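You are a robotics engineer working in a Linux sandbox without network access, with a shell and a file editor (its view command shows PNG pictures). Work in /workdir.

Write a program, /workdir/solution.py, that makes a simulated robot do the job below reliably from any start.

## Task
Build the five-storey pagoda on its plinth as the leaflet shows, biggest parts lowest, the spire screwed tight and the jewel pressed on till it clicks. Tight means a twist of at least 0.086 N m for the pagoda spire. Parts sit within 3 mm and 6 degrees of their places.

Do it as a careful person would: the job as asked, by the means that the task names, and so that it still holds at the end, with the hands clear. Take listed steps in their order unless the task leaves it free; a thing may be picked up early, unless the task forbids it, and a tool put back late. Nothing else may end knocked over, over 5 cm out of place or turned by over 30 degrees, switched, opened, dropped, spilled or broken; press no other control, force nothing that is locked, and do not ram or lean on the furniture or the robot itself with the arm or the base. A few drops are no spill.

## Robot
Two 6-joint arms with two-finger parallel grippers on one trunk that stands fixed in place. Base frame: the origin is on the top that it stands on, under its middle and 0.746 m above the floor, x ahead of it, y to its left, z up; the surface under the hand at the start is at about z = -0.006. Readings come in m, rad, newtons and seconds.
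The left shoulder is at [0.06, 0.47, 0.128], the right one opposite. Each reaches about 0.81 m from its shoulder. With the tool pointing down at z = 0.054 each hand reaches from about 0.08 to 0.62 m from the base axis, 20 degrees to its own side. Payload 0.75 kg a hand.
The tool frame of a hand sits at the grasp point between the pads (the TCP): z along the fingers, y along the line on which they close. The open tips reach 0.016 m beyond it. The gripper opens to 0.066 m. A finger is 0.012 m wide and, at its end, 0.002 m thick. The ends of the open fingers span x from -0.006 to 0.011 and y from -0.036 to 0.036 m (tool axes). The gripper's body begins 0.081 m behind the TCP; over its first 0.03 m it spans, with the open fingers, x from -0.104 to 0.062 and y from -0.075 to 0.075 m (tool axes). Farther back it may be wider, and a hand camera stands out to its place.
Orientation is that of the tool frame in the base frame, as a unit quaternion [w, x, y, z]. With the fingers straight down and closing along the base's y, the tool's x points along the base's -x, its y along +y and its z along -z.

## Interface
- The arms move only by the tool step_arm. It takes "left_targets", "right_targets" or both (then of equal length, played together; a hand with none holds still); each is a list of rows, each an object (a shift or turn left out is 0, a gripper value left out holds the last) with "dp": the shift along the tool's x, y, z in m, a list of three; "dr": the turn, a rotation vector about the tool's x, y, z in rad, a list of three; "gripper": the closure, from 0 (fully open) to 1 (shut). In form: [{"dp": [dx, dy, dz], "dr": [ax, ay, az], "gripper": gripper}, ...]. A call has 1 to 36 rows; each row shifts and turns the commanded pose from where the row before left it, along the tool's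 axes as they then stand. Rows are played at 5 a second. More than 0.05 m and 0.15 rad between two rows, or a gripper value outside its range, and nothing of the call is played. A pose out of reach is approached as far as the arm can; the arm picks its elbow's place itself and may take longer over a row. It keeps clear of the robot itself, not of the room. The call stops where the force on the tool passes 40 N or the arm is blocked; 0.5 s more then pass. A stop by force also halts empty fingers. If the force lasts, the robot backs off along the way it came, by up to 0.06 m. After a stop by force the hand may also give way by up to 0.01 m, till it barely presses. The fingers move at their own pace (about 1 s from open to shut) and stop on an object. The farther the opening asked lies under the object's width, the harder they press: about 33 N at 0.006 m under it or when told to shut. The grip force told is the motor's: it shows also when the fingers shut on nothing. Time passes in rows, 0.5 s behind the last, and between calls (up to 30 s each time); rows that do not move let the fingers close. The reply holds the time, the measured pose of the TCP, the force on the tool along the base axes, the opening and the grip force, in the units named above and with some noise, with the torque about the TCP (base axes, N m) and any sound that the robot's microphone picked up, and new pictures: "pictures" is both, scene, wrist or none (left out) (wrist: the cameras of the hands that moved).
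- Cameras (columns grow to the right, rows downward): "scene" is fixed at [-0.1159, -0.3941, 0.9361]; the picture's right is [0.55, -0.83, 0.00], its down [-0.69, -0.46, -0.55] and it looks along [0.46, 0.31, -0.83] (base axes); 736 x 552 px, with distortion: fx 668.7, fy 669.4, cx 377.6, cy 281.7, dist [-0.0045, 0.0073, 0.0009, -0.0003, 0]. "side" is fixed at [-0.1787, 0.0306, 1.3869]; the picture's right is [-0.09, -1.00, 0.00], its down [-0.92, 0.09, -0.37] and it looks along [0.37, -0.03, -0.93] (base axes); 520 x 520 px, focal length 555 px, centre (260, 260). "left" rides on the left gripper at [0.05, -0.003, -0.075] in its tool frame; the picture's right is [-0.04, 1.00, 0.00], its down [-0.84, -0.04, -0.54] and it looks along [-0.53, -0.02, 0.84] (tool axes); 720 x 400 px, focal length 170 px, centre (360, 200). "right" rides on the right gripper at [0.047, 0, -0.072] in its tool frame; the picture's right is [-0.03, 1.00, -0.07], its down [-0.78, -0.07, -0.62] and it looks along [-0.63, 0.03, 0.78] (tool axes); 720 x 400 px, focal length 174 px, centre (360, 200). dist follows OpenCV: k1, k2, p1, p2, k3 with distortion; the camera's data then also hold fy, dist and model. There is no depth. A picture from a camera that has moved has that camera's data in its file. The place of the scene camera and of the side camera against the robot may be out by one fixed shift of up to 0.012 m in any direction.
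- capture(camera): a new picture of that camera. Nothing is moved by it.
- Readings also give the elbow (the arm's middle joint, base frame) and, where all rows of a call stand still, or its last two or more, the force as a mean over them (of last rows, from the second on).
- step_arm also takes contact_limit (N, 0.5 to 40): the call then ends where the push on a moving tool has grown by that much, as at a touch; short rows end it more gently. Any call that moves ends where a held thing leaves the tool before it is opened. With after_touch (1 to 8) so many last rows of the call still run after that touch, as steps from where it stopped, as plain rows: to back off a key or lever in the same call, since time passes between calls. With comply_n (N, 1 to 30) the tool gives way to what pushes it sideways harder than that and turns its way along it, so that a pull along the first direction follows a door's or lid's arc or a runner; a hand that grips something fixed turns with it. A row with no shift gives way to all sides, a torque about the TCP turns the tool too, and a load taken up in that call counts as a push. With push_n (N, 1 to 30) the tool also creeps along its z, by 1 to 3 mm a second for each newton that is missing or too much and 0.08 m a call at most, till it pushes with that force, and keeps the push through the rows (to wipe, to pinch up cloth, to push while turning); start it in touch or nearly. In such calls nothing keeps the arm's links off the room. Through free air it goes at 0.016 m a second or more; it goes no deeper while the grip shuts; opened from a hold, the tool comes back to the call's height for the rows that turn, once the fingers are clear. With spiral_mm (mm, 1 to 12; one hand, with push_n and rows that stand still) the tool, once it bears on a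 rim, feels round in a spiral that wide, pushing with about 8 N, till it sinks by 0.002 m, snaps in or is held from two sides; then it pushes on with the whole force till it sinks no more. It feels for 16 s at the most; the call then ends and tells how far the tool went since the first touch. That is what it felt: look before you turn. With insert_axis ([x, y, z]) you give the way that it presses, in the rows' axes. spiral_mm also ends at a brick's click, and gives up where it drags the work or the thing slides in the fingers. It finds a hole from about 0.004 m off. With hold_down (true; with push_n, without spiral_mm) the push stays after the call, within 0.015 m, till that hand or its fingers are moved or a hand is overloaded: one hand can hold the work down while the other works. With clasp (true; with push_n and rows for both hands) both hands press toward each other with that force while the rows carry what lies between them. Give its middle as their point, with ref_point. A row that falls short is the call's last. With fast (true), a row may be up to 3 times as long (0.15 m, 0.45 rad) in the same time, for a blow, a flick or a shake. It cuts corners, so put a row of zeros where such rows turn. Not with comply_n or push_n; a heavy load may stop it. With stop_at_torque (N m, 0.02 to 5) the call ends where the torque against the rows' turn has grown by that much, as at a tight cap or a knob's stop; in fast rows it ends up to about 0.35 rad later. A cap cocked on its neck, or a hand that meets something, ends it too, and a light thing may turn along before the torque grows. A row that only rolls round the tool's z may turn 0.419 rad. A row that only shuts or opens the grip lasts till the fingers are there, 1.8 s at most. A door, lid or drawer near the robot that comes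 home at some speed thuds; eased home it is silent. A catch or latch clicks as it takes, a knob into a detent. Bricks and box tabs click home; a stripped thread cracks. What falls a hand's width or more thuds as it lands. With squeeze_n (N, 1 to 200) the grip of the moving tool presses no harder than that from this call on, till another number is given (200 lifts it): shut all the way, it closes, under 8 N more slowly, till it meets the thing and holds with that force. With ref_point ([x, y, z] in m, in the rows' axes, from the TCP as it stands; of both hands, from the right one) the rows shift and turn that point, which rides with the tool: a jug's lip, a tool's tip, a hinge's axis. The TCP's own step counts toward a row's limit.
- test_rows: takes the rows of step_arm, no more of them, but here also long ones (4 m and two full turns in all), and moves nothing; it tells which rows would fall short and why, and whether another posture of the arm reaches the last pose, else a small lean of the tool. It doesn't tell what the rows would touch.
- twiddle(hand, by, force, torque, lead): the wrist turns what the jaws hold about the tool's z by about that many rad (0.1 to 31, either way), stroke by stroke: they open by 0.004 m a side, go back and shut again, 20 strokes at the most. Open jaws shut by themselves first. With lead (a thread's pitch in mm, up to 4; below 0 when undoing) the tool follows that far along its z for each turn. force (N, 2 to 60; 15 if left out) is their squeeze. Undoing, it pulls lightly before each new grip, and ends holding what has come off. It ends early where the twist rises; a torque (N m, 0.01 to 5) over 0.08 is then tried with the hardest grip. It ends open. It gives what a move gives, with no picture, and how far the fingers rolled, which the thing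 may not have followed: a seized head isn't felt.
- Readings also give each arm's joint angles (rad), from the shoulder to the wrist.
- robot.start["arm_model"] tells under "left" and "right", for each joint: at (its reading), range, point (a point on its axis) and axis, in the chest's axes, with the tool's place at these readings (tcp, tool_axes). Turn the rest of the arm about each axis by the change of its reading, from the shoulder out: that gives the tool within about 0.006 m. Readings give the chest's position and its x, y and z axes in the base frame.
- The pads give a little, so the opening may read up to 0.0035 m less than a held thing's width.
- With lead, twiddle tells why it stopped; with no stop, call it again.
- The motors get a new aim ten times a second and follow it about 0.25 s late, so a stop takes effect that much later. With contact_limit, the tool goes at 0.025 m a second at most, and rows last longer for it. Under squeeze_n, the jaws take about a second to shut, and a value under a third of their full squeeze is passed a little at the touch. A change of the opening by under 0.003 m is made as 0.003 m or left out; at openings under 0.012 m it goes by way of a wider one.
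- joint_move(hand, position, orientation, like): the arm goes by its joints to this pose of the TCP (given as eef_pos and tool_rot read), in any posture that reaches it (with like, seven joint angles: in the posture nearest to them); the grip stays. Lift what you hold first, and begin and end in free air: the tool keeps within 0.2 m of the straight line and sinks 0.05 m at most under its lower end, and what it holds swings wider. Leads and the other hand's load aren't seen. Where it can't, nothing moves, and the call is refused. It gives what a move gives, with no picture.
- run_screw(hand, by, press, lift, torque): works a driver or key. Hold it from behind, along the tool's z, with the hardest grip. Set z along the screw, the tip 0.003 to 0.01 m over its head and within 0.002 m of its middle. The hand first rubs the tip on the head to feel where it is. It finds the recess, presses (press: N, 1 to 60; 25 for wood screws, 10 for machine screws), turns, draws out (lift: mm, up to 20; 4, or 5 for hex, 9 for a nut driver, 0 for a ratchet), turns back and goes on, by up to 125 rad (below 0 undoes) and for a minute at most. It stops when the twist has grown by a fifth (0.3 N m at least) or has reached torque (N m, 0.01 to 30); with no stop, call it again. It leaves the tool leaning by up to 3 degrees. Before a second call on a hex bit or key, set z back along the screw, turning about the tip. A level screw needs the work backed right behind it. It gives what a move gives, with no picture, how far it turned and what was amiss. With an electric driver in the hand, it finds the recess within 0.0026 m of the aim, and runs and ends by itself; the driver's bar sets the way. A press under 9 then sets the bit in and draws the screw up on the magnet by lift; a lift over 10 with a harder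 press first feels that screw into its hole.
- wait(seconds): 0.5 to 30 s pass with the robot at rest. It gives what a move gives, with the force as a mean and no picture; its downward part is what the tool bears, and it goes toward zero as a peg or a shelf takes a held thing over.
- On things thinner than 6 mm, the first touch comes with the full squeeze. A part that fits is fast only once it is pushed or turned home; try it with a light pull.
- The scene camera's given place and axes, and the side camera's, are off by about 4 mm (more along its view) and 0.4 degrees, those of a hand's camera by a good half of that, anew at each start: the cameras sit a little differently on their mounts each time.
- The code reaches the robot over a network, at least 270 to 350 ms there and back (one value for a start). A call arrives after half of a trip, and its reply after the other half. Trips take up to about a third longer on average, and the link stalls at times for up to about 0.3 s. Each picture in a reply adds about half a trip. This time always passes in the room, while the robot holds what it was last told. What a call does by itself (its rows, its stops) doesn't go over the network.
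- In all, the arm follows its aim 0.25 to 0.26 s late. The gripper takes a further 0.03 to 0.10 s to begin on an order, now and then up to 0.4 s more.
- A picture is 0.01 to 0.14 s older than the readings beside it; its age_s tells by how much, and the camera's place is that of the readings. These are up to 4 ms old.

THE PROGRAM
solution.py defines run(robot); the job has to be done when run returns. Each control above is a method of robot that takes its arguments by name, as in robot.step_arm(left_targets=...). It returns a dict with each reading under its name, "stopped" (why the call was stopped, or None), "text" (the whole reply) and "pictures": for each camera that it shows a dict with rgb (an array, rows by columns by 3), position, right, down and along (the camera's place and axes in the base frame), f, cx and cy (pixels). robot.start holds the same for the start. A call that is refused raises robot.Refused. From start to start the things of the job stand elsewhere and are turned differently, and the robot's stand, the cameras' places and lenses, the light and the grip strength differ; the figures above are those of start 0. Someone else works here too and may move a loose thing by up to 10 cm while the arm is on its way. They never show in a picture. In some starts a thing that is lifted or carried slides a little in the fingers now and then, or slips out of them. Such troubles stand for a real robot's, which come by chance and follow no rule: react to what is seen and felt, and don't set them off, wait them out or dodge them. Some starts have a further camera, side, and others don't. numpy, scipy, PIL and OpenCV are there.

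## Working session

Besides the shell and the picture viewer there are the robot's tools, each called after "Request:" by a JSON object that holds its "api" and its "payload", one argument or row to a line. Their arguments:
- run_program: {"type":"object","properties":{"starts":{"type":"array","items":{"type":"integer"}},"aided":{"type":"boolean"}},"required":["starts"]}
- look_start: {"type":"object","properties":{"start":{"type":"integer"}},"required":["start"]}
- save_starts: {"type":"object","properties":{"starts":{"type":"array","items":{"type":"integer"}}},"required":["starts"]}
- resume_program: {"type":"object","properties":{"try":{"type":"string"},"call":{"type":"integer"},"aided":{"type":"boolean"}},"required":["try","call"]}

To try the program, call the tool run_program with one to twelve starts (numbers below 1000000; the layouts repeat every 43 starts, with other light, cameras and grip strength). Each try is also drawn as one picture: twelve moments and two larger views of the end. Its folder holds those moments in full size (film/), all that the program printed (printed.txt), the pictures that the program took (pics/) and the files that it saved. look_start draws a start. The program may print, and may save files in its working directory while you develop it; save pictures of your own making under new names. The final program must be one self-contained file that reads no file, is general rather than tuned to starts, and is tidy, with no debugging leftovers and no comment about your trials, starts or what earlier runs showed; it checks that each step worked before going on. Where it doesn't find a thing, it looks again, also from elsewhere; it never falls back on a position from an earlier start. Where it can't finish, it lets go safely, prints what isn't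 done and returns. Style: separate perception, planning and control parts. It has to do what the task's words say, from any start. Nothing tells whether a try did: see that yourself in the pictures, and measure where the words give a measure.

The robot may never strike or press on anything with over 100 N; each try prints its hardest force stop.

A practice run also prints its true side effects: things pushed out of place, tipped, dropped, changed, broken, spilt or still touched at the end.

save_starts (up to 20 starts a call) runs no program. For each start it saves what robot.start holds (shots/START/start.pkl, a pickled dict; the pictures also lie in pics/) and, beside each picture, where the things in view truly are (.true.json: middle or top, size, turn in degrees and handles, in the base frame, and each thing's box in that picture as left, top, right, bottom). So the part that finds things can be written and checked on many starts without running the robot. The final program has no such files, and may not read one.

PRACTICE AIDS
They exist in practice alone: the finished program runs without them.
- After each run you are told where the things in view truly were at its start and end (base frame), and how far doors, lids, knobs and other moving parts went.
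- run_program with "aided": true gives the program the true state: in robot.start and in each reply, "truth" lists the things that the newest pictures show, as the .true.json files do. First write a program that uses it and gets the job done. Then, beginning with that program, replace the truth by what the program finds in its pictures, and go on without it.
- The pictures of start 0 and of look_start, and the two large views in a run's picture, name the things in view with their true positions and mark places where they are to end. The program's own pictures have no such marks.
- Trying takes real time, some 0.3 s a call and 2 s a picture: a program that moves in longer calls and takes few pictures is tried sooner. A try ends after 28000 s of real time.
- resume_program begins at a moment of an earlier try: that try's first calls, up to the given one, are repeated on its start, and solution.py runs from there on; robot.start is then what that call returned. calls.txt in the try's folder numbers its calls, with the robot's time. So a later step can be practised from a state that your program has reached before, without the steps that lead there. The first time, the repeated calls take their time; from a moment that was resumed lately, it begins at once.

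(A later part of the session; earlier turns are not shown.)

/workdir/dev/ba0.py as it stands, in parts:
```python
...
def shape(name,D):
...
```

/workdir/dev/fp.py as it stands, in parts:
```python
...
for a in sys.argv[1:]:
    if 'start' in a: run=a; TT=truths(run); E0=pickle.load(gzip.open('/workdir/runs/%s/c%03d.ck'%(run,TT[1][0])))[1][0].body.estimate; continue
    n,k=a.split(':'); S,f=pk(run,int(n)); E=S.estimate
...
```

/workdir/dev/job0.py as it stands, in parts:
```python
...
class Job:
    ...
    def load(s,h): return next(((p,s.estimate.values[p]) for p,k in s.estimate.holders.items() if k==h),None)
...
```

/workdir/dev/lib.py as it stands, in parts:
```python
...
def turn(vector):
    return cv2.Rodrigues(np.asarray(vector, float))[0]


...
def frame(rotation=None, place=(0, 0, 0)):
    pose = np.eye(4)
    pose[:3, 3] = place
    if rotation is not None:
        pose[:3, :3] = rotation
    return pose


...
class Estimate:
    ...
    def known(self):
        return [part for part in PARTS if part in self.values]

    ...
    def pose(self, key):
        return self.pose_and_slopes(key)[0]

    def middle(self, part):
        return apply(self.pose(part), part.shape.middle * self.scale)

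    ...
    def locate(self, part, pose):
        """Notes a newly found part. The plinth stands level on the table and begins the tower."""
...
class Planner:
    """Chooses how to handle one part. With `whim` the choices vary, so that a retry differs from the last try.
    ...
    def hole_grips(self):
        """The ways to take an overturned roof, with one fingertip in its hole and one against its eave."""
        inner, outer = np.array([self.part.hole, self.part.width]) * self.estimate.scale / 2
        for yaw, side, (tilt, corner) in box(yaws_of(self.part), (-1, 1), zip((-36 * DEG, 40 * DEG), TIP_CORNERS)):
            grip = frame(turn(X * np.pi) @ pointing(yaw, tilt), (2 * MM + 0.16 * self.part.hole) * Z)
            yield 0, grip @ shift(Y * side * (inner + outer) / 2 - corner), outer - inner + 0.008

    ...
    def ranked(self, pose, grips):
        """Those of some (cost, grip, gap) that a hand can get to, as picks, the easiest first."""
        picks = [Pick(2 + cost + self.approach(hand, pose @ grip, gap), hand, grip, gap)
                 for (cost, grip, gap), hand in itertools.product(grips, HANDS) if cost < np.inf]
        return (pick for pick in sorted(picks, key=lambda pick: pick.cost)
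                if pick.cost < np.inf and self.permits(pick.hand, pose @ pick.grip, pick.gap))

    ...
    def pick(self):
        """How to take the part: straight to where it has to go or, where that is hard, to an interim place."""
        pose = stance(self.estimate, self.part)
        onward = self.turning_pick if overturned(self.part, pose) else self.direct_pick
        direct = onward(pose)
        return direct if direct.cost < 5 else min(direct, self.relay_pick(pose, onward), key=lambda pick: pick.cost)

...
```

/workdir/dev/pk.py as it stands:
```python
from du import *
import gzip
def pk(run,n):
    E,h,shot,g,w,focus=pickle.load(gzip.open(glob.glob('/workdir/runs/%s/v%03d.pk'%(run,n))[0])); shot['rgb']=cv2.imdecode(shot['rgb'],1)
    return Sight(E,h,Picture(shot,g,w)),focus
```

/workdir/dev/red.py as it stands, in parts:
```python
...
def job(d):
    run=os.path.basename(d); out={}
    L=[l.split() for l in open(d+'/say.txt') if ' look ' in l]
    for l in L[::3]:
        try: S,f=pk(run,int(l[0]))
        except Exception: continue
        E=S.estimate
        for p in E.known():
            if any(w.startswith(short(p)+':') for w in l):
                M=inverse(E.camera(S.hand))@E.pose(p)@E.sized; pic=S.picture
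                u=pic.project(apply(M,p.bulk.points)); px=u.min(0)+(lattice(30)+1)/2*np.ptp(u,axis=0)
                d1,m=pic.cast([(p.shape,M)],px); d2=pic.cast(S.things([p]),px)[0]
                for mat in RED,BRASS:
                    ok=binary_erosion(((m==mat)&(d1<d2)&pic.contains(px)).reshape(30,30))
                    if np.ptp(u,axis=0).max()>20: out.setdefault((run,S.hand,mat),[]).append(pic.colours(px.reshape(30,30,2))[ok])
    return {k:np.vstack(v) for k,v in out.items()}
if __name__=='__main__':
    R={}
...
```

```bash
cd /workdir/dev && cat > over.py <<'P'
from pk import *
import rig,time
from multiprocessing import Pool
def job(d):
    out=[]; rng=np.random.default_rng(0)
    for l in open(d+'/say.txt'):
        w=l.split()
        if len(w)>6 and w[1]=='STEP' and w[5]=='roof' and w[7]=='0':
            px,(J,)=pickle.load(gzip.open(d+'/c%03d.ck'%int(w[0]))); E=J.body.estimate; p=ROOFS[SIZES.index(w[4])]; c=E.pose(PLINTH)[:3,3]; r=''
            for i in range(40):
                a=rng.uniform(0,7); rr=rng.uniform(.11,.17); E.locate(p,frame(turn(Z*rng.uniform(0,7))@turn(X*np.pi),c+[rr*np.cos(a),rr*np.sin(a),.0186]))
                if min(norm(E.middle(q)-E.middle(p))-.7*q.shape.radius for q in E.known() if q is not p)<.7*p.shape.radius or not .1<E.middle(p)[0]<.45: continue
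                k=Planner(E,p,1).pick(); r+='-' if k.hand is None else 'T' if k.interim[2,2]>0 else 'r'
                if k.hand is None and not list(Planner(E,p,1).ranked(E.pose(p),Planner(E,p,1).hole_grips())): r=r[:-1]+'g'
                if len(r)==5: break
            out.append(r)
    return d[-3:],out
if __name__=='__main__':
    for r in Pool(4).map(job,sorted(glob.glob('/workdir/runs/048_*'))): print(*r)
P
python3 over.py
```

```text
400 ['TTTTT', 'TTrrT', 'TTTTT', 'TTTTT', 'TTTrT']
401 ['rrrTr', 'rTTrT', 'TTTrT', 'TTTTT']
402 ['TTTTT', 'TrrrT', 'TTTTT', 'TTTTT', 'TTTTT']
403 ['rTTTT', 'TTTTT', 'TTTTT', 'TTTTT', 'TTTTT']
404 ['TTTTT', 'TTTTT', 'TTTTT', 'TTTTT', 'TTTTT']
405 ['TTTTT', 'TTTrT', 'TTTTT', 'TgTTT', 'TTTTT']
406 ['TTTTr', 'TTrrT', 'TTTrT', 'TTTTT', 'TTTTT']
407 ['TTTTr', 'TTrTT', 'TTTTT', 'TTTTT', 'TTTTT']
408 ['rTTrT', 'TTTTT', 'TTgTT', 'TTTTT', 'TTTTT']
409 ['TTTTT', 'TTTTT', 'TTTTT', 'TTTTT', 'TTTTT']
410 ['TTTTT', 'TgTTT', 'TTTTT', 'TTTTT', 'TTTTT']
411 ['TrTrT', 'TTrTT', 'TTTTT', 'TTTTT', 'TrTTT']
```

```bash
cd /workdir && awk '$1>=395 && $1<=560' runs/048_start408/say.txt | grep -v "settle\|search" | cut -c1-130 | head -48
```

```text
395 look r ro4:9/0 ro3:8/0 ro0:10/0 pl:10/0 | ro4[-2.4 -1.3 -3.9] 0/0
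395 STEP put the spire on 0 t 863.7
399 look r  |  UNSEEN
401 look r  |  UNSEEN
403 look r pl:9/0 | sp[-0.1 -2.4 -6.4] 89/94 UNSEEN
403 pick (np.float64(4.2), 'right', -90, 28, False)
406 look r sp:6/11 | sp[-1.2 -1.6 -6.4] 87/94
408 look r sp:7/5 | sp[-1.1 -1.5 -6.1] 86/94
413 lower [ 0.1 -0.5 -0.4 -6.1 13.1  3.4] b 0.4
416 look r sp:6/6 | sp[-0.1 -0.9 -6. ] 85/94
416 held [-0.7  0.1 -0.5 -7.  31.6 -9.8] gap 0.1
419 look r ro4:9/14 | sp[-3.5  0.6 -5.5] 1/10 UNSEEN ro4[-3.   0.8 -3.2] 0/0
422 look r ro4:8/1 | sp[-3.7  0.9 -5.8] 0/9 UNSEEN
427 lower [  0.7  -0.2  -8.7 -11.1  -0.4  -5.4] b 3.2
431 look r ro4:8/1 | sp[-3.7  0.8 -6.4] 0/9 UNSEEN
438 lower [  0.1  -1.2  -8.7 -16.3   7.1  -2. ] b 3.1
441 look r ro4:9/1 | sp[-4.1  0.5 -5.4] 0/9 UNSEEN
446 lower [ -0.6  -0.3  -9.  -14.8  -0.5   1.3] b 3.1
450 look r ro4:8/0 | sp[-4.6  1.4 -6.1] 0/9 UNSEEN
456 lower [  0.4  -0.5  -8.3 -14.7   1.7   6.7] b 2.6
460 look r ro4:7/2 | sp[-4.   1.2 -5.8] 0/9 UNSEEN
475 lower [ -0.    0.3  -8.9 -23.5  13.1  -2.3] b 2.1
478 look r ro4:8/0 | sp[-4.   1.4 -6.1] 0/9 UNSEEN
483 lower [ -0.3  -0.2  -8.7 -13.8  -4.2   1.1] b 4.0
486 look r ro4:8/0 | sp[-3.7  0.8 -5.5] 0/9 UNSEEN
492 lower [-0.2 -0.2 -9.1 -2.4 -0.3 -4.6] b 2.2
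496 look r ro4:8/0 | sp[-4.3  1.5 -5.8] 0/9 UNSEEN
502 lower [  0.   -0.7  -8.3 -12.9   3.6  15.4] b 3.5
502 PRINT Trying to put the spire on: the spire didn't go on.
502 STEP free the hands t 1037.0
511 lower [-0.6 -0.7  5.5 -8.9 -5.2 -3.6] b -1.0
513 STEP put the spire on 1 t 1063.3
516 look r ro4:9/3 ro3:10/1 ro2:10/0 ro0:10/0 | ro4[-3.9 -0.6 -3.1] 0/0
518 look r ro4:9/3 ro3:9/0 ro0:10/0 | ro4[-3.3 -0.9 -3.1] 0/0
520 look r ro0:6/0 pl:9/1 ro1:7/0 ro2:6/1 st4:6/1 |  UNSEEN
522 look r sp:8/2 | sp[-4.6 -1.4 -3.5] 94/94
522 pick (np.float64(2.7), 'right', -90, 28, False)
525 look r sp:9/0 | sp[-4.5 -1.4 -3.7] 94/94
527 look r sp:9/0 | sp[-4.4 -1.4 -3.9] 94/94
532 lower [-1.3 -0.8  0.3  3.  -5.5 -1.6] b -2.0
535 look r sp:9/9 pl:10/2 | sp[-3.8 -1.2 -4.6] 95/94
535 held [  1.5   0.1  -0.4  -5.9 -16.1 -26.8] gap 0.1
538 look r ro4:9/8 sp:8/2 | sp[-3.2  0.3 -2.4] 1/1 ro4[-3.4 -0.3 -3. ] 0/0
541 look r ro4:8/3 sp:7/0 | sp[-2.6 -0.2 -1.7] 0/1
545 lower [-0.1  0.1 -6.3  3.6  2.2  2.6] b 0.1
547 lower [-0.  -0.2 -3.4 -8.6 -3.5  2.8] b 2.6
550 look r ro4:8/4 ro0:9/1 pl:9/6 sp:8/1 | sp[-3.  -0.3 -1.5] 0/0
550 STEP screw the spire tight 0 t 1151.8
```

```bash
cd /workdir && ls && wc -l src/*.py && cat build.sh && cat dev/wrapper.py && cat dev/fliptest.py
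```

```text
__pycache__
build.sh
dev
pics
runs
shots
solution.py
src
start0
tools_sheet.py
view
   110 src/00_geometry.py
   192 src/10_shapes.py
   184 src/20_vision.py
    68 src/25_arm.py
   279 src/30_estimate.py
   256 src/35_sight.py
   131 src/40_plan.py
   254 src/45_grips.py
   272 src/50_control.py
   502 src/60_job.py
  2248 total
#!/bin/bash
# joins src/*.py into lib.py (dev import) ; "final" also writes solution.py
cd /workdir; python3 - "$@" <<'P'
import glob,sys
s='\n\n'.join(open(f).read() for f in sorted(glob.glob('src/*.py')))
open('dev/lib.py','w').write(s)
if 'final' in sys.argv: open('solution.py','w').write(s)
P
import sys; sys.path.insert(0,'/workdir/dev')
from harness import *
def run(robot): go(robot)
import sys; sys.path.insert(0,'/workdir/dev')
from harness import *
def work(job):
    st,E=job.stacker,job.body.estimate
    job.scout.survey(0)
    for part in ROOFS[4],ROOFS[0],ROOFS[2]:
        def flip():
            job.scout.study(part,0); P=Planner(E,part); pose=E.pose(part)
            for pick in P.ranked(pose,[(0,P.square_grip(y,-38*DEG)[1],P.gap) for y in yaws_of(part)]):
                lean=frame(pointing(0,(78-2*ROOFS.index(part))*DEG)@pick.grip[:3,:3].T,pose[:3,3])
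                for place in P.resting_places(pick.hand,pick.grip,lean):
                    pick=pick._replace(interim=place); st.take(part,pick,wary=False); st.lay_down(part,pick.hand,place@pick.grip); return
            say('no flip')
        def right(k):
            job.scout.study(part,k); lprint(short(part),'up' if E.pose(part)[2,2]>0 else 'DOWN')
            if E.pose(part)[2,2]>0: done.append(1); return
            pick=Planner(E,part,k,functools.partial(job.body.permits,spare=.004)).pick()
            if pick.hand is None: raise Setback('no pick')
            st.take(part,pick,wary=k<2); st.lay_down(part,pick.hand,pick.interim@pick.grip)
        if not job.attempt('flip',flip): job.attempt('free',st.free_hands)
        done=[]
        for k in range(1,5):
            if not done and not job.attempt('right',right,k): job.attempt('free',st.free_hands)
Job.work=work
lr=lib.retreat
lib.retreat=lambda p,T: STAND_OFF if T[2,2]<0 else lr(p,T)
def run(robot): go(robot)
```

```bash
cd /workdir && cat src/00_geometry.py src/10_shapes.py src/20_vision.py
```

```text
"""Builds the five-storey model pagoda with two arms.

Perception fits 3D models of the parts to the hand cameras' pictures and keeps one Kalman filter over
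the parts' poses, their common scale and the arms' reading errors. Planning picks grips, regrips and
paths. Control drives the soft joints, and the job ties the steps together and checks each of them.
Lengths are in metres unless a name or a comment says millimetres.
"""
import functools
import itertools
from collections import Counter, namedtuple

import cv2
import numpy as np
from scipy.ndimage import binary_erosion, gaussian_filter, label, maximum_filter
from scipy.spatial import ConvexHull, cKDTree
from scipy.spatial.transform import Rotation

# ======================================================================================================
# Geometry
# ======================================================================================================

MM = 0.001
DEG = np.pi / 180
X, Y, Z = np.eye(3)
HANDS = ("left", "right")
norm = np.linalg.norm


def turn(vector):
    return cv2.Rodrigues(np.asarray(vector, float))[0]


def turn_vector(matrix):
    return Rotation.from_matrix(matrix).as_rotvec()


def frame(rotation=None, place=(0, 0, 0)):
    pose = np.eye(4)
    pose[:3, 3] = place
    if rotation is not None:
        pose[:3, :3] = rotation
    return pose


def frame_of_axes(axes, place):
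    u, _, vt = np.linalg.svd(np.transpose(axes))
    return frame(u @ vt, place)


def shift(vector):
    return frame(None, vector)


def spin(vector):
    return frame(turn(vector))


def inverse(pose):
    return frame(pose[:3, :3].T, -pose[:3, :3].T @ pose[:3, 3])


def apply(pose, points):
    return points @ pose[:3, :3].T + pose[:3, 3]


def twist(step):
    """The pose given by a shift and a rotation vector."""
    return frame(turn(step[3:]), step[:3])


def untwist(pose):
    return np.r_[pose[:3, 3], turn_vector(pose[:3, :3])]


def cross(a, b):
    return a[..., [1, 2, 0]] * b[..., [2, 0, 1]] - a[..., [2, 0, 1]] * b[..., [1, 2, 0]]


def adjoint(pose):
    """Takes a small twist from the axes of a pose to those of its parent."""
    matrix = np.zeros((6, 6))
    matrix[:3, :3] = matrix[3:, 3:] = pose[:3, :3]
    matrix[:3, 3:] = cross(pose[:3, 3], pose[:3, :3].T).T
    return matrix


def between(start, end, share):
    step = untwist(inverse(start) @ end)
    return start @ twist(step * share)


def unit(vector):
    return vector / (norm(vector, axis=-1, keepdims=True) + 1e-12)


def heading(vector):
    return np.arctan2(vector[1], vector[0])


def angle(a, b):
    return np.arccos(np.clip(unit(a) @ unit(b), -1, 1))


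def wrap(value, period=2 * np.pi):
    return (value + period / 2) % period - period / 2


def spread(shift_mm, turn_deg):
    """Covariance of a twist from its standard deviations, each one number or three."""
    return np.diag(np.r_[np.ones(3) * shift_mm * MM, np.ones(3) * turn_deg * DEG] ** 2)
# ======================================================================================================
# The kit: shapes at their nominal size, z up, origin in the middle of the foot
# ======================================================================================================

RED, WOOD, STONE, TILE, BRASS, STEEL, HOLE, PAPER, FELT, FINGER, ROBOT, ROOM = range(12)


class Shape:
    """A union of convex pieces, each given as (corners in mm, material). `plainness` tells from an edge's ends
    and material how plainly it shows in pictures, from 0 to 1."""

    def __init__(self, pieces, plainness=lambda ends, material: 1):
        planes, edges, faces, weights, self.firsts, self.corners = [], [], [], [], [], []
        self.materials = np.array([material for _, material in pieces])
        for corners, material in pieces:
            corners = np.array(corners, float) * MM
            hull = ConvexHull(corners)
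            _, first, face = np.unique(hull.equations[:, :3].round(4) + 0.0, axis=0,
                                       return_index=True, return_inverse=True)
            for i, k in np.argwhere(face[:, None] < face[hull.neighbors]):
                ends = corners[np.delete(hull.simplices[i], k)]
                if plainness(ends, material):
                    weights.append(plainness(ends, material))
                    edges.append([*ends, corners.mean(0)])
                    faces.append([len(planes) + face[i], len(planes) + face[hull.neighbors[i, k]], material])
            self.firsts.append(len(planes))
            self.corners.append(corners)
            planes.extend(hull.equations[first])
        self.planes, self.plainness = np.array(planes), np.array(weights, float)
        self.edges, self.faces = np.reshape(edges, (-1, 3, 3)), np.reshape(faces, (-1, 3)).astype(int)
        self.points = np.vstack(self.corners)
        self.middle = (self.points.min(0) + self.points.max(0)) / 2
        self.radius = norm(self.points - self.middle, axis=1).max()

    def hit(self, origin, rays):
        """Depth and material of each ray's first hit; infinite depth where it misses."""
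        slope = rays @ self.planes[:, :3].T + 1e-12
        depth = -(self.planes[:, :3] @ origin + self.planes[:, 3]) / slope
        entry = np.maximum.reduceat(np.where(slope < 0, depth, -np.inf), self.firsts, axis=1)
        leave = np.minimum.reduceat(np.where(slope > 0, depth, np.inf), self.firsts, axis=1)
        entry = np.where((entry < leave) & (entry > 0), entry, np.inf)
        return entry.min(1), self.materials[entry.argmin(1)]

    def distance(self, points):
        """Roughly how far each point lies outside; negative inside."""
        heights = points @ self.planes[:, :3].T + self.planes[:, 3]
        return np.maximum.reduceat(heights, self.firsts, axis=1).min(1)


def distance_to(shapes, points):
    return np.min([np.ones(len(points)), *(shape.distance(np.array(points)) for shape in shapes)], 0)


@functools.lru_cache(maxsize=64)
def skin(shape):
    """Points all over a shape."""
    spacing = np.clip(shape.radius / 10, 0.004, 0.02)
    points = [np.linspace(a, b, int(norm(b - a) / spacing) + 2) for a, b, _ in shape.edges]
    lines = [np.arange(low, high, 1.5 * spacing) for low, high in zip(shape.points.min(0), shape.points.max(0))]
    grid = np.array(box(*lines))
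    return np.vstack([*points, grid[np.abs(shape.distance(grid) + spacing / 2) < spacing / 2]])


def square(*levels):
    """Corners of a square solid from (width, height) levels."""
    return [(x * w / 2, y * w / 2, z) for w, z in levels for x in (-1, 1) for y in (-1, 1)]


def lathe(*levels, sides=16):
    """Corners of a round solid from (diameter, height) levels."""
    angles = np.arange(sides) * 2 * np.pi / sides
    grow = 1 / (1 + np.cos(np.pi / sides))
    return [(grow * d * np.cos(a), grow * d * np.sin(a), z) for d, z in levels for a in angles]


def box(*ranges):
    return list(itertools.product(*ranges))


class Part:
    """One piece of the kit. `seat` is the height at which the next piece sits on it, `hold` the
    (width, lowest, highest) of the stretch that the fingers take, `bulk` a plain body for clearances,
    `proud` how far over its place it rests before it is fastened, and `hole` the width of a hole through it."""

    def __init__(self, name, kind, shape, bulk, seat, hold, proud=0, hole=0):
        self.name, self.kind, self.shape = name, kind, shape
        self.bulk = Shape([(corners, ROOM) for corners in bulk])
        self.seat, self.proud, self.hole = seat * MM, proud * MM, hole * MM
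        self.hold_width, self.hold_low, self.hold_high = np.array(hold) * MM
        self.width = 2 * shape.points[:, 0].max()
        self.height = shape.points[:, 2].max()
        self.round = kind in ("spire", "jewel")


def make_plinth():
    steps = [square((120, 0), (120, 10)), square((97.4, 10), (97.4, 19))]
    peg = square((27.2, 19), (27.2, 26.1), (23.4, 28.7))
    shape = Shape([(steps[0], STONE), (steps[1], STONE), (peg, WOOD)])
    return Part("plinth", "plinth", shape, steps + [peg], 19, (27.2, 19, 26))


def make_storey(rank, size):
    width, height, peg_width = 53.5 - 5.57 * rank, 20.1 if rank else 27.8, 24.23 - 3.25 * rank
    top = height + (27.4 if rank < 4 else 17.4)
    body = square((width, 0), (width, height))
    peg = square((peg_width, height), (peg_width, top - 2.6), (peg_width - 3.8, top))
    pieces = [(body, RED), (peg, WOOD)]
    if rank == 4:
        pieces.append((lathe((4.8, top), (4.8, 50.2), sides=8), STEEL))

    def plainness(ends, _):
        return 1 if ends[:, 2].min() > 0 else 0.3  # the walls are broken up by doors and windows

    return Part(f"{size} storey", "storey", Shape(pieces, plainness), [corners for corners, _ in pieces],
                height, (peg_width, height, top - 2.6))


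def make_roof(rank, size):
    eave, collar = 59.6 - 4.625 * rank, (51.9, 46.3, 40.8, 35.3, 26.2)[rank]
    hole = 24.57 - 3.24 * rank
    balcony = square((collar, 11.3), (collar, 18.55))
    marks, sides = (-1, -0.75, -0.4, 0.4, 0.75, 1), [turn(Z * side * np.pi / 2) for side in range(4)]
    rim = np.array([(eave - 0.3, (eave - 0.3) * u, min(3.7 * abs(u) ** 3 - 0.3, 2.7)) for u in marks[1:]])
    pieces = [(balcony, RED), (np.vstack(rim @ sides), RED),
              *((square((hole, low), (hole, low + 0.1)), HOLE) for low in (-0.12, 18.5))]
    for side, span in itertools.product(sides, zip(marks, marks[1:])):
        wedge = [(r, r * u, z) for u in span for r, z in
                 ((eave, 3.7 * abs(u) ** 3), (eave, 2.9 + 3.7 * abs(u) ** 3), (collar / 2, 1), (collar / 2, 10.6))]
        pieces.append((np.array(wedge) @ side, TILE))

    def plainness(ends, material):
        on_rim = np.abs(ends[:, :2]).max(1).min() > 0.99 * eave * MM
        return 0.3 * on_rim if material == TILE else 1  # eaves are easily taken for their shadows

    skirt = square((2 * eave, 0), (2 * eave, 4), (collar, 11))
    return Part(f"{size} roof", "roof", Shape(pieces, plainness), [skirt, balcony], 18.55, (collar, 11.65, 18.55),
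                hole=hole)


def make_spire():
    pieces = [lathe((20, 0), (20, 11.3), (12.5, 15.2)), lathe((4.7, 15), (4.7, 67), (3, 68.4), sides=8)]
    for ring in range(9):
        diameter, low = 17.1 - 0.55 * ring, 19.8 + 4.535 * ring
        pieces.append(lathe((diameter, low), (diameter, low + 2.1)))
    pieces.append(lathe((10.9, 59.9), (10.9, 61.7)))
    bulk = lathe((20, 0), (20, 11), (12, 61.7), (4, 68.4), sides=8)
    return Part("spire", "spire", Shape([(piece, BRASS) for piece in pieces]), [bulk], 61.7, (16.3, 22, 34), 2.5)


def make_jewel():
    levels = (10.5, 0), (12.4, 3), (12.7, 7), (12.4, 11), (9.4, 14), (0.8, 18.3)
    shape = Shape([(lathe(*levels), BRASS)])
    return Part("jewel", "jewel", shape, [lathe(*levels, sides=8)], 18, (12.7, 3, 11), 1.3)


SIZES = ("biggest", "big", "medium", "small", "smallest")
PLINTH, SPIRE, JEWEL = make_plinth(), make_spire(), make_jewel()
STOREYS = [make_storey(*entry) for entry in enumerate(SIZES)]
ROOFS = [make_roof(*entry) for entry in enumerate(SIZES)]
PARTS = [PLINTH, *itertools.chain(*zip(STOREYS, ROOFS)), SPIRE, JEWEL]  # in the leaflet's order


BLADE_TIP = box((-0.95, 8.86), (0, 1.66), (16.5,))
BLADE_WAIST = box((-17.8,), (4.7, 17.2), (-30,)) + box((18.1,), (4.7, 22.45), (-30,))


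@functools.lru_cache(maxsize=32)
def blade_ends(gap):
    """Points on the last two centimetres of both fingers, in the axes of the tool."""
    tip, waist = (np.linspace(corners[:2], corners[2:], 4) for corners in (BLADE_TIP, BLADE_WAIST))
    points = np.linspace(tip, waist, 12)[:6].reshape(-1, 3) * MM + Y * gap / 2
    return np.vstack([points, points * [1, -1, 1]])


@functools.lru_cache(maxsize=32)
def make_fingers(gap):
    """Both fingers in the axes of the tool: the pointed blades and, roughly, the brackets behind them."""
    blade = BLADE_TIP + BLADE_WAIST
    root = BLADE_WAIST + box((-25,), (6.7, 24), (-50,)) + box((21,), (6, 29), (-44,))
    bracket = box((-25, 23), (6, 40), (-85, -43)) + box((27,), (6, 40), (-62, -49))
    return Shape([((corners + Y * gap / MM / 2) * [1, side, 1], material) for side in (-1, 1)
                  for corners, material in ((blade, FINGER), (root, ROBOT), (bracket, ROBOT))],
                 lambda ends, material: ends[:, 2].max() > 0)


BOARD_HEIGHT = 7.6 * MM
LEAFLET = Shape([(box((0, 193), (-210, 210), (0,)) + box((186, 193), (-210, 210), (265,)), PAPER)])
MAST = Shape([(lathe((85, 0), (85, 70), sides=8), ROBOT),
              (lathe((50, 70), sides=8) + box((-140, -60), (-25, 25), (500,)), ROBOT)])
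FOOT_PLATE = np.array(box((-100, 100), (-42, 42), (-20, 6)) + box((-42, 42), (-100, 100), (-20, 6)))
ARM_FOOT = Shape([(lathe((190, -6), (190, 5), sides=8), ROBOT), (box((-200, 0), (-60, 60), (0, 60)), ROBOT),
                  (lathe((155, 0), (155, 70), (100, 150), sides=8), ROBOT)])
# ======================================================================================================
# Perception: pictures, colours and the fit of a shape's outline to a picture
# ======================================================================================================

Outline = namedtuple("Outline", "points normals inside outside plainness")
Fit = namedtuple("Fit", "pose information pull quality count")


def soft(value):
    return 1 / (1 + np.exp(-np.clip(value, -20, 20)))


def warmth_of(colours):
    return np.log(colours + 8) @ np.float32([0.5, 0.5, -1])


def likeness(colours, ground_warmth):
    """How well white-balanced colours suit each material, from 0 to 1, along a new last axis.
    Brass is told by being warmer than the ground behind it."""
    r, g, b = np.moveaxis(np.log(colours + 8), -1, 0)
    tint, warmth = np.abs(r - g) + np.abs(g - b), warmth_of(colours)
    red = soft((r - g - 0.38) * 18) * soft((r - g - np.minimum(g - b, 0.8) + 0.05) * 12)  # vivid cameras crush blue
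    black = soft((4.4 - np.maximum(r, b)) * 7)
    by_material = {
        RED: red,
        WOOD: soft((warmth - 0.14) * 25) * soft((0.33 - r + g) * 16) * soft((g - 4.1) * 6),
        STONE: soft((0.16 - tint) * 35) * soft((g - 4.2) * 8),
        TILE: soft((0.04 - warmth) * 25) * soft((4.78 - g) * 5),
        BRASS: soft((warmth - ground_warmth - 0.16) * 18) * (1 - red),
        STEEL: soft((0.25 - tint) * 16),
        HOLE: soft((4.6 - r) * 4),
        PAPER: soft((0.16 - tint) * 35) * soft((g - 4.4) * 10),
        FELT: soft((-0.05 - warmth) * 30) * soft((b - 4.2) * 10),
        FINGER: black * soft((0.5 - tint) * 10),
        ROBOT: black,
        ROOM: soft((np.maximum(r, b) - 3.7) * 8),
    }
    return np.stack([by_material[material] for material in range(ROOM + 1)], -1)


class Picture:
    """A pinhole picture. Poses handed to it are in its camera's axes and may hold a scale."""

    def __init__(self, shot, gains=1.0, table_warmth=0.5):
        self.rgb = shot["rgb"].astype(np.float32) * np.float32(gains)
        self.table_warmth = table_warmth
        self.focal = shot["f"]
        self.centre = np.array([shot["cx"], shot["cy"]]) - 0.5
        self.size = np.array(self.rgb.shape[1::-1])

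    def suits(self):
        suits = likeness(self.rgb, self.table_warmth)
        suits[..., BRASS] = np.maximum(suits[..., BRASS], 0.4 * suits[..., WOOD])  # its highlights are pale
        return suits

    def suits_at(self, pixels, materials):
        columns, rows = np.moveaxis(np.clip(pixels + 0.5, 0, self.size - 1).astype(int), -1, 0)
        return self.suits[rows, columns, materials]

    def project(self, points):
        return self.centre + self.focal * points[..., :2] / np.maximum(points[..., 2:], 1e-3)

    def rays(self, pixels):
        pixels = np.atleast_2d(pixels)
        return np.c_[(pixels - self.centre) / self.focal, np.ones(len(pixels))]

    def contains(self, pixels, margin=0):
        return ((pixels > margin) & (pixels < self.size - 1 - margin)).all(-1)

    def colours(self, pixels):
        pixels = pixels.astype(np.float32)
        return cv2.remap(self.rgb, pixels[..., 0], pixels[..., 1], cv2.INTER_LINEAR,
                         borderMode=cv2.BORDER_REPLICATE)

    def cast(self, things, pixels):
        """Depth and material that each pixel would show of the (shape, pose) things."""
        rays = self.rays(pixels)
        ways = unit(rays)
        depth, material = np.full(len(rays), np.inf), np.full(len(rays), ROOM)
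        for shape, pose in things:
            middle = apply(pose, shape.middle)
            near = np.flatnonzero(middle @ middle - (ways @ middle) ** 2 < (1.15 * shape.radius) ** 2)
            if len(near):
                back = np.linalg.inv(pose)
                found, made_of = shape.hit(back[:3, 3], rays[near] @ back[:3, :3].T)
                closer = found < depth[near]
                depth[near[closer]], material[near[closer]] = found[closer], made_of[closer]
        return depth, material

    def exposure(self, shape, pose, others):
        """The share of a shape that is in the picture and not hidden by the others."""
        points = apply(pose, skin(shape))
        pixels = self.project(points)
        return np.mean(self.contains(pixels) & (self.cast(others, pixels)[0] > points[:, 2]))

    def outline(self, shape, pose, others, spacing=2.0):
        """Points on the visible borders between the shape's materials and whatever lies behind them."""
        facing = shape.planes[:, :3] @ np.linalg.inv(pose)[:3, 3] + shape.planes[:, 3] > 0
        edges = apply(pose, shape.edges)
        chosen = np.flatnonzero((facing[shape.faces[:, 0]] != facing[shape.faces[:, 1]])
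                                & (edges[:, :2, 2].min(1) > 0.008))
        first, last, inner = np.moveaxis(edges[chosen], 1, 0)
        run = self.project(last) - self.project(first)
        normals = unit(run[:, ::-1] * [1, -1])
        inward = self.project(0.99 * first + 0.01 * inner) - self.project(first)
        normals *= -np.sign((normals * inward).sum(1))[:, None]
        lengths = np.minimum(norm(run, axis=1), 40 * spacing)
        marks = np.arange(spacing / 2, lengths.sum(), spacing)
        edge = np.searchsorted(np.cumsum(lengths), marks)
        share = ((np.cumsum(lengths)[edge] - marks) / lengths[edge])[:, None]
        points = shape.edges[chosen[edge], 0] * share + shape.edges[chosen[edge], 1] * (1 - share)
        placed = apply(pose, points)
        shown = self.contains(self.project(placed), 3)
        points, placed, edge = points[shown], placed[shown], edge[shown]
        normals, inside = normals[edge], shape.faces[chosen[edge], 2]
        probes = self.project(placed) + np.array([-0.1, 0.1, -1.8, 1.8])[:, None, None] * normals
        depth, seen = (found.reshape(4, -1) for found in self.cast([(shape, pose), *others], probes.reshape(-1, 2)))
        clear = ((seen[0] == inside) & (seen[2] == inside) & (seen[1] != inside) & (seen[3] == seen[1])
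                 & (seen[1] != ROBOT) & (depth[1] > placed[:, 2] - 0.002) & (depth[0] > placed[:, 2] - 0.006))
        plainness = shape.plainness[chosen[edge]] * np.where(np.isin(inside, (WOOD, STEEL)) & (seen[1] == ROOM), 0.4, 1)
        return Outline(points[clear], normals[clear], inside[clear], seen[1, clear], plainness[clear])

    def find_edges(self, pixels, outline, reach):
        """For each outline point: how far along its normal the real edge lies, and how sure that is."""
        steps = np.arange(-np.ceil(reach) - 3, np.ceil(reach) + 3.1, 0.5)
        along = outline.normals[:, None]
        colours = self.colours(pixels[:, None] + steps[:, None] * along)
        behind = colours[:, -3:].mean(1, keepdims=True)
        ground_warmth = np.clip(warmth_of(behind) * (1 - likeness(behind, 0)[..., RED]), 0.05, self.table_warmth)
        suits, rows = likeness(colours, ground_warmth), np.arange(len(pixels))
        inside, outside = suits[rows, :, outline.inside], suits[rows, :, outline.outside]
        k, roots = np.arange(6, len(steps) - 6), np.sqrt(colours)
        score = (np.sqrt(norm(roots[:, k + 2] - roots[:, k - 2], axis=2))
                 * (inside[:, k - 3] + inside[:, k - 5]) / 2
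                 * (1 - 0.4 * (inside[:, k + 3] + inside[:, k + 5])) * (0.1 + 0.9 * outside[:, k + 4]))
        best = (score * np.exp(-0.6 * (steps[k] / reach) ** 2)).argmax(1)
        offsets, window = steps[k[best]], np.arange(-2.5, 2.6, 0.5)
        for _ in range(2):
            colours = self.colours(pixels[:, None] + (offsets[:, None] + window)[..., None] * along)
            before = colours[:, :3].mean(1)
            change = colours[:, -3:].mean(1) - before
            contrast = norm(change, axis=1) + 1e-6
            passed = np.einsum("nkc,nc->nk", colours[:, 2:-2] - before[:, None], change) / contrast[:, None] ** 2
            offsets = offsets + np.clip((0.5 - passed.clip(-0.2, 1.2).mean(1)) * 3.5, -1.5, 1.5)
        return offsets, np.clip(score[rows, best] / 0.6, 0, 1) ** 2 * np.clip((contrast - 6) / 20, 0, 1)

    def murk(self, pixels, outline):
        """How far each outline point is black on black, as where brass mirrors the robot that stands behind it."""
        sides = self.colours(pixels[:, None] + np.array([[-1], [1.5]]) * outline.normals[:, None])
        return (outline.inside == BRASS) * likeness(sides, 0)[..., ROBOT].min(1)

    def fit(self, shape, start, doubt, others=(), scale=1.0, rounds=9):
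        """Moves a shape from the pose `start`, whose covariance is `doubt`, onto its edges in the picture.
        The edges' evidence on a twist from the fitted pose comes back as a Gaussian in information form."""
        sized, stiffness = np.diag([scale, scale, scale, 1]), np.linalg.inv(doubt)
        pose, reach, result = start, None, None
        spacing = np.clip(shape.radius * self.focal / norm(apply(start, shape.middle)) / 14, 0.7, 3)
        for _ in range(rounds):
            outline = self.outline(shape, pose @ sized, others, spacing)
            if len(outline.points) < 12:
                return None
            placed = apply(pose, outline.points * scale)
            lever = np.c_[outline.normals, -(outline.normals * placed[:, :2]).sum(1) / placed[:, 2]]
            lever = (lever * self.focal / placed[:, 2:]) @ pose[:3, :3]
            slopes = np.c_[lever, cross(outline.points * scale, lever)]
            if reach is None:
                reach = np.clip(2.5 * np.sqrt(((slopes @ doubt) * slopes).sum(1).mean()), 2, 12)
            offsets, sure = self.find_edges(self.project(placed), outline, reach)
            plainness = outline.plainness * (1 - 0.8 * self.murk(self.project(placed), outline))
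            weights = plainness * sure / (1 + (offsets / (0.3 * reach)) ** 2) * spacing / (0.5 * reach) ** 2
            slopes = np.c_[slopes, np.ones(len(slopes))]  # blur widens or narrows an outline as a whole
            full, pull = slopes.T @ (slopes * weights[:, None]), slopes.T @ (weights * offsets)
            blur = full[:6, 6] / (full[6, 6] + 1 / 0.15 ** 2)
            information = full[:6, :6] - np.outer(blur, full[6, :6])
            pull = pull[:6] - blur * pull[6]
            step = np.linalg.solve(information + stiffness, pull + stiffness @ untwist(inverse(pose) @ start))
            pose, moved = pose @ twist(step), slopes[:, :6] @ step
            quality = np.average((np.abs(offsets - moved) < 1) & (sure > 0.15), weights=plainness)
            result = Fit(pose, information, pull - information @ step, quality, len(sure) * spacing)
            if reach <= 2 and np.abs(moved).mean() < 0.15:
                break
            reach = max(2, min(reach, max(0.6 * reach, 3 * np.abs(moved).mean())))
        return result
```

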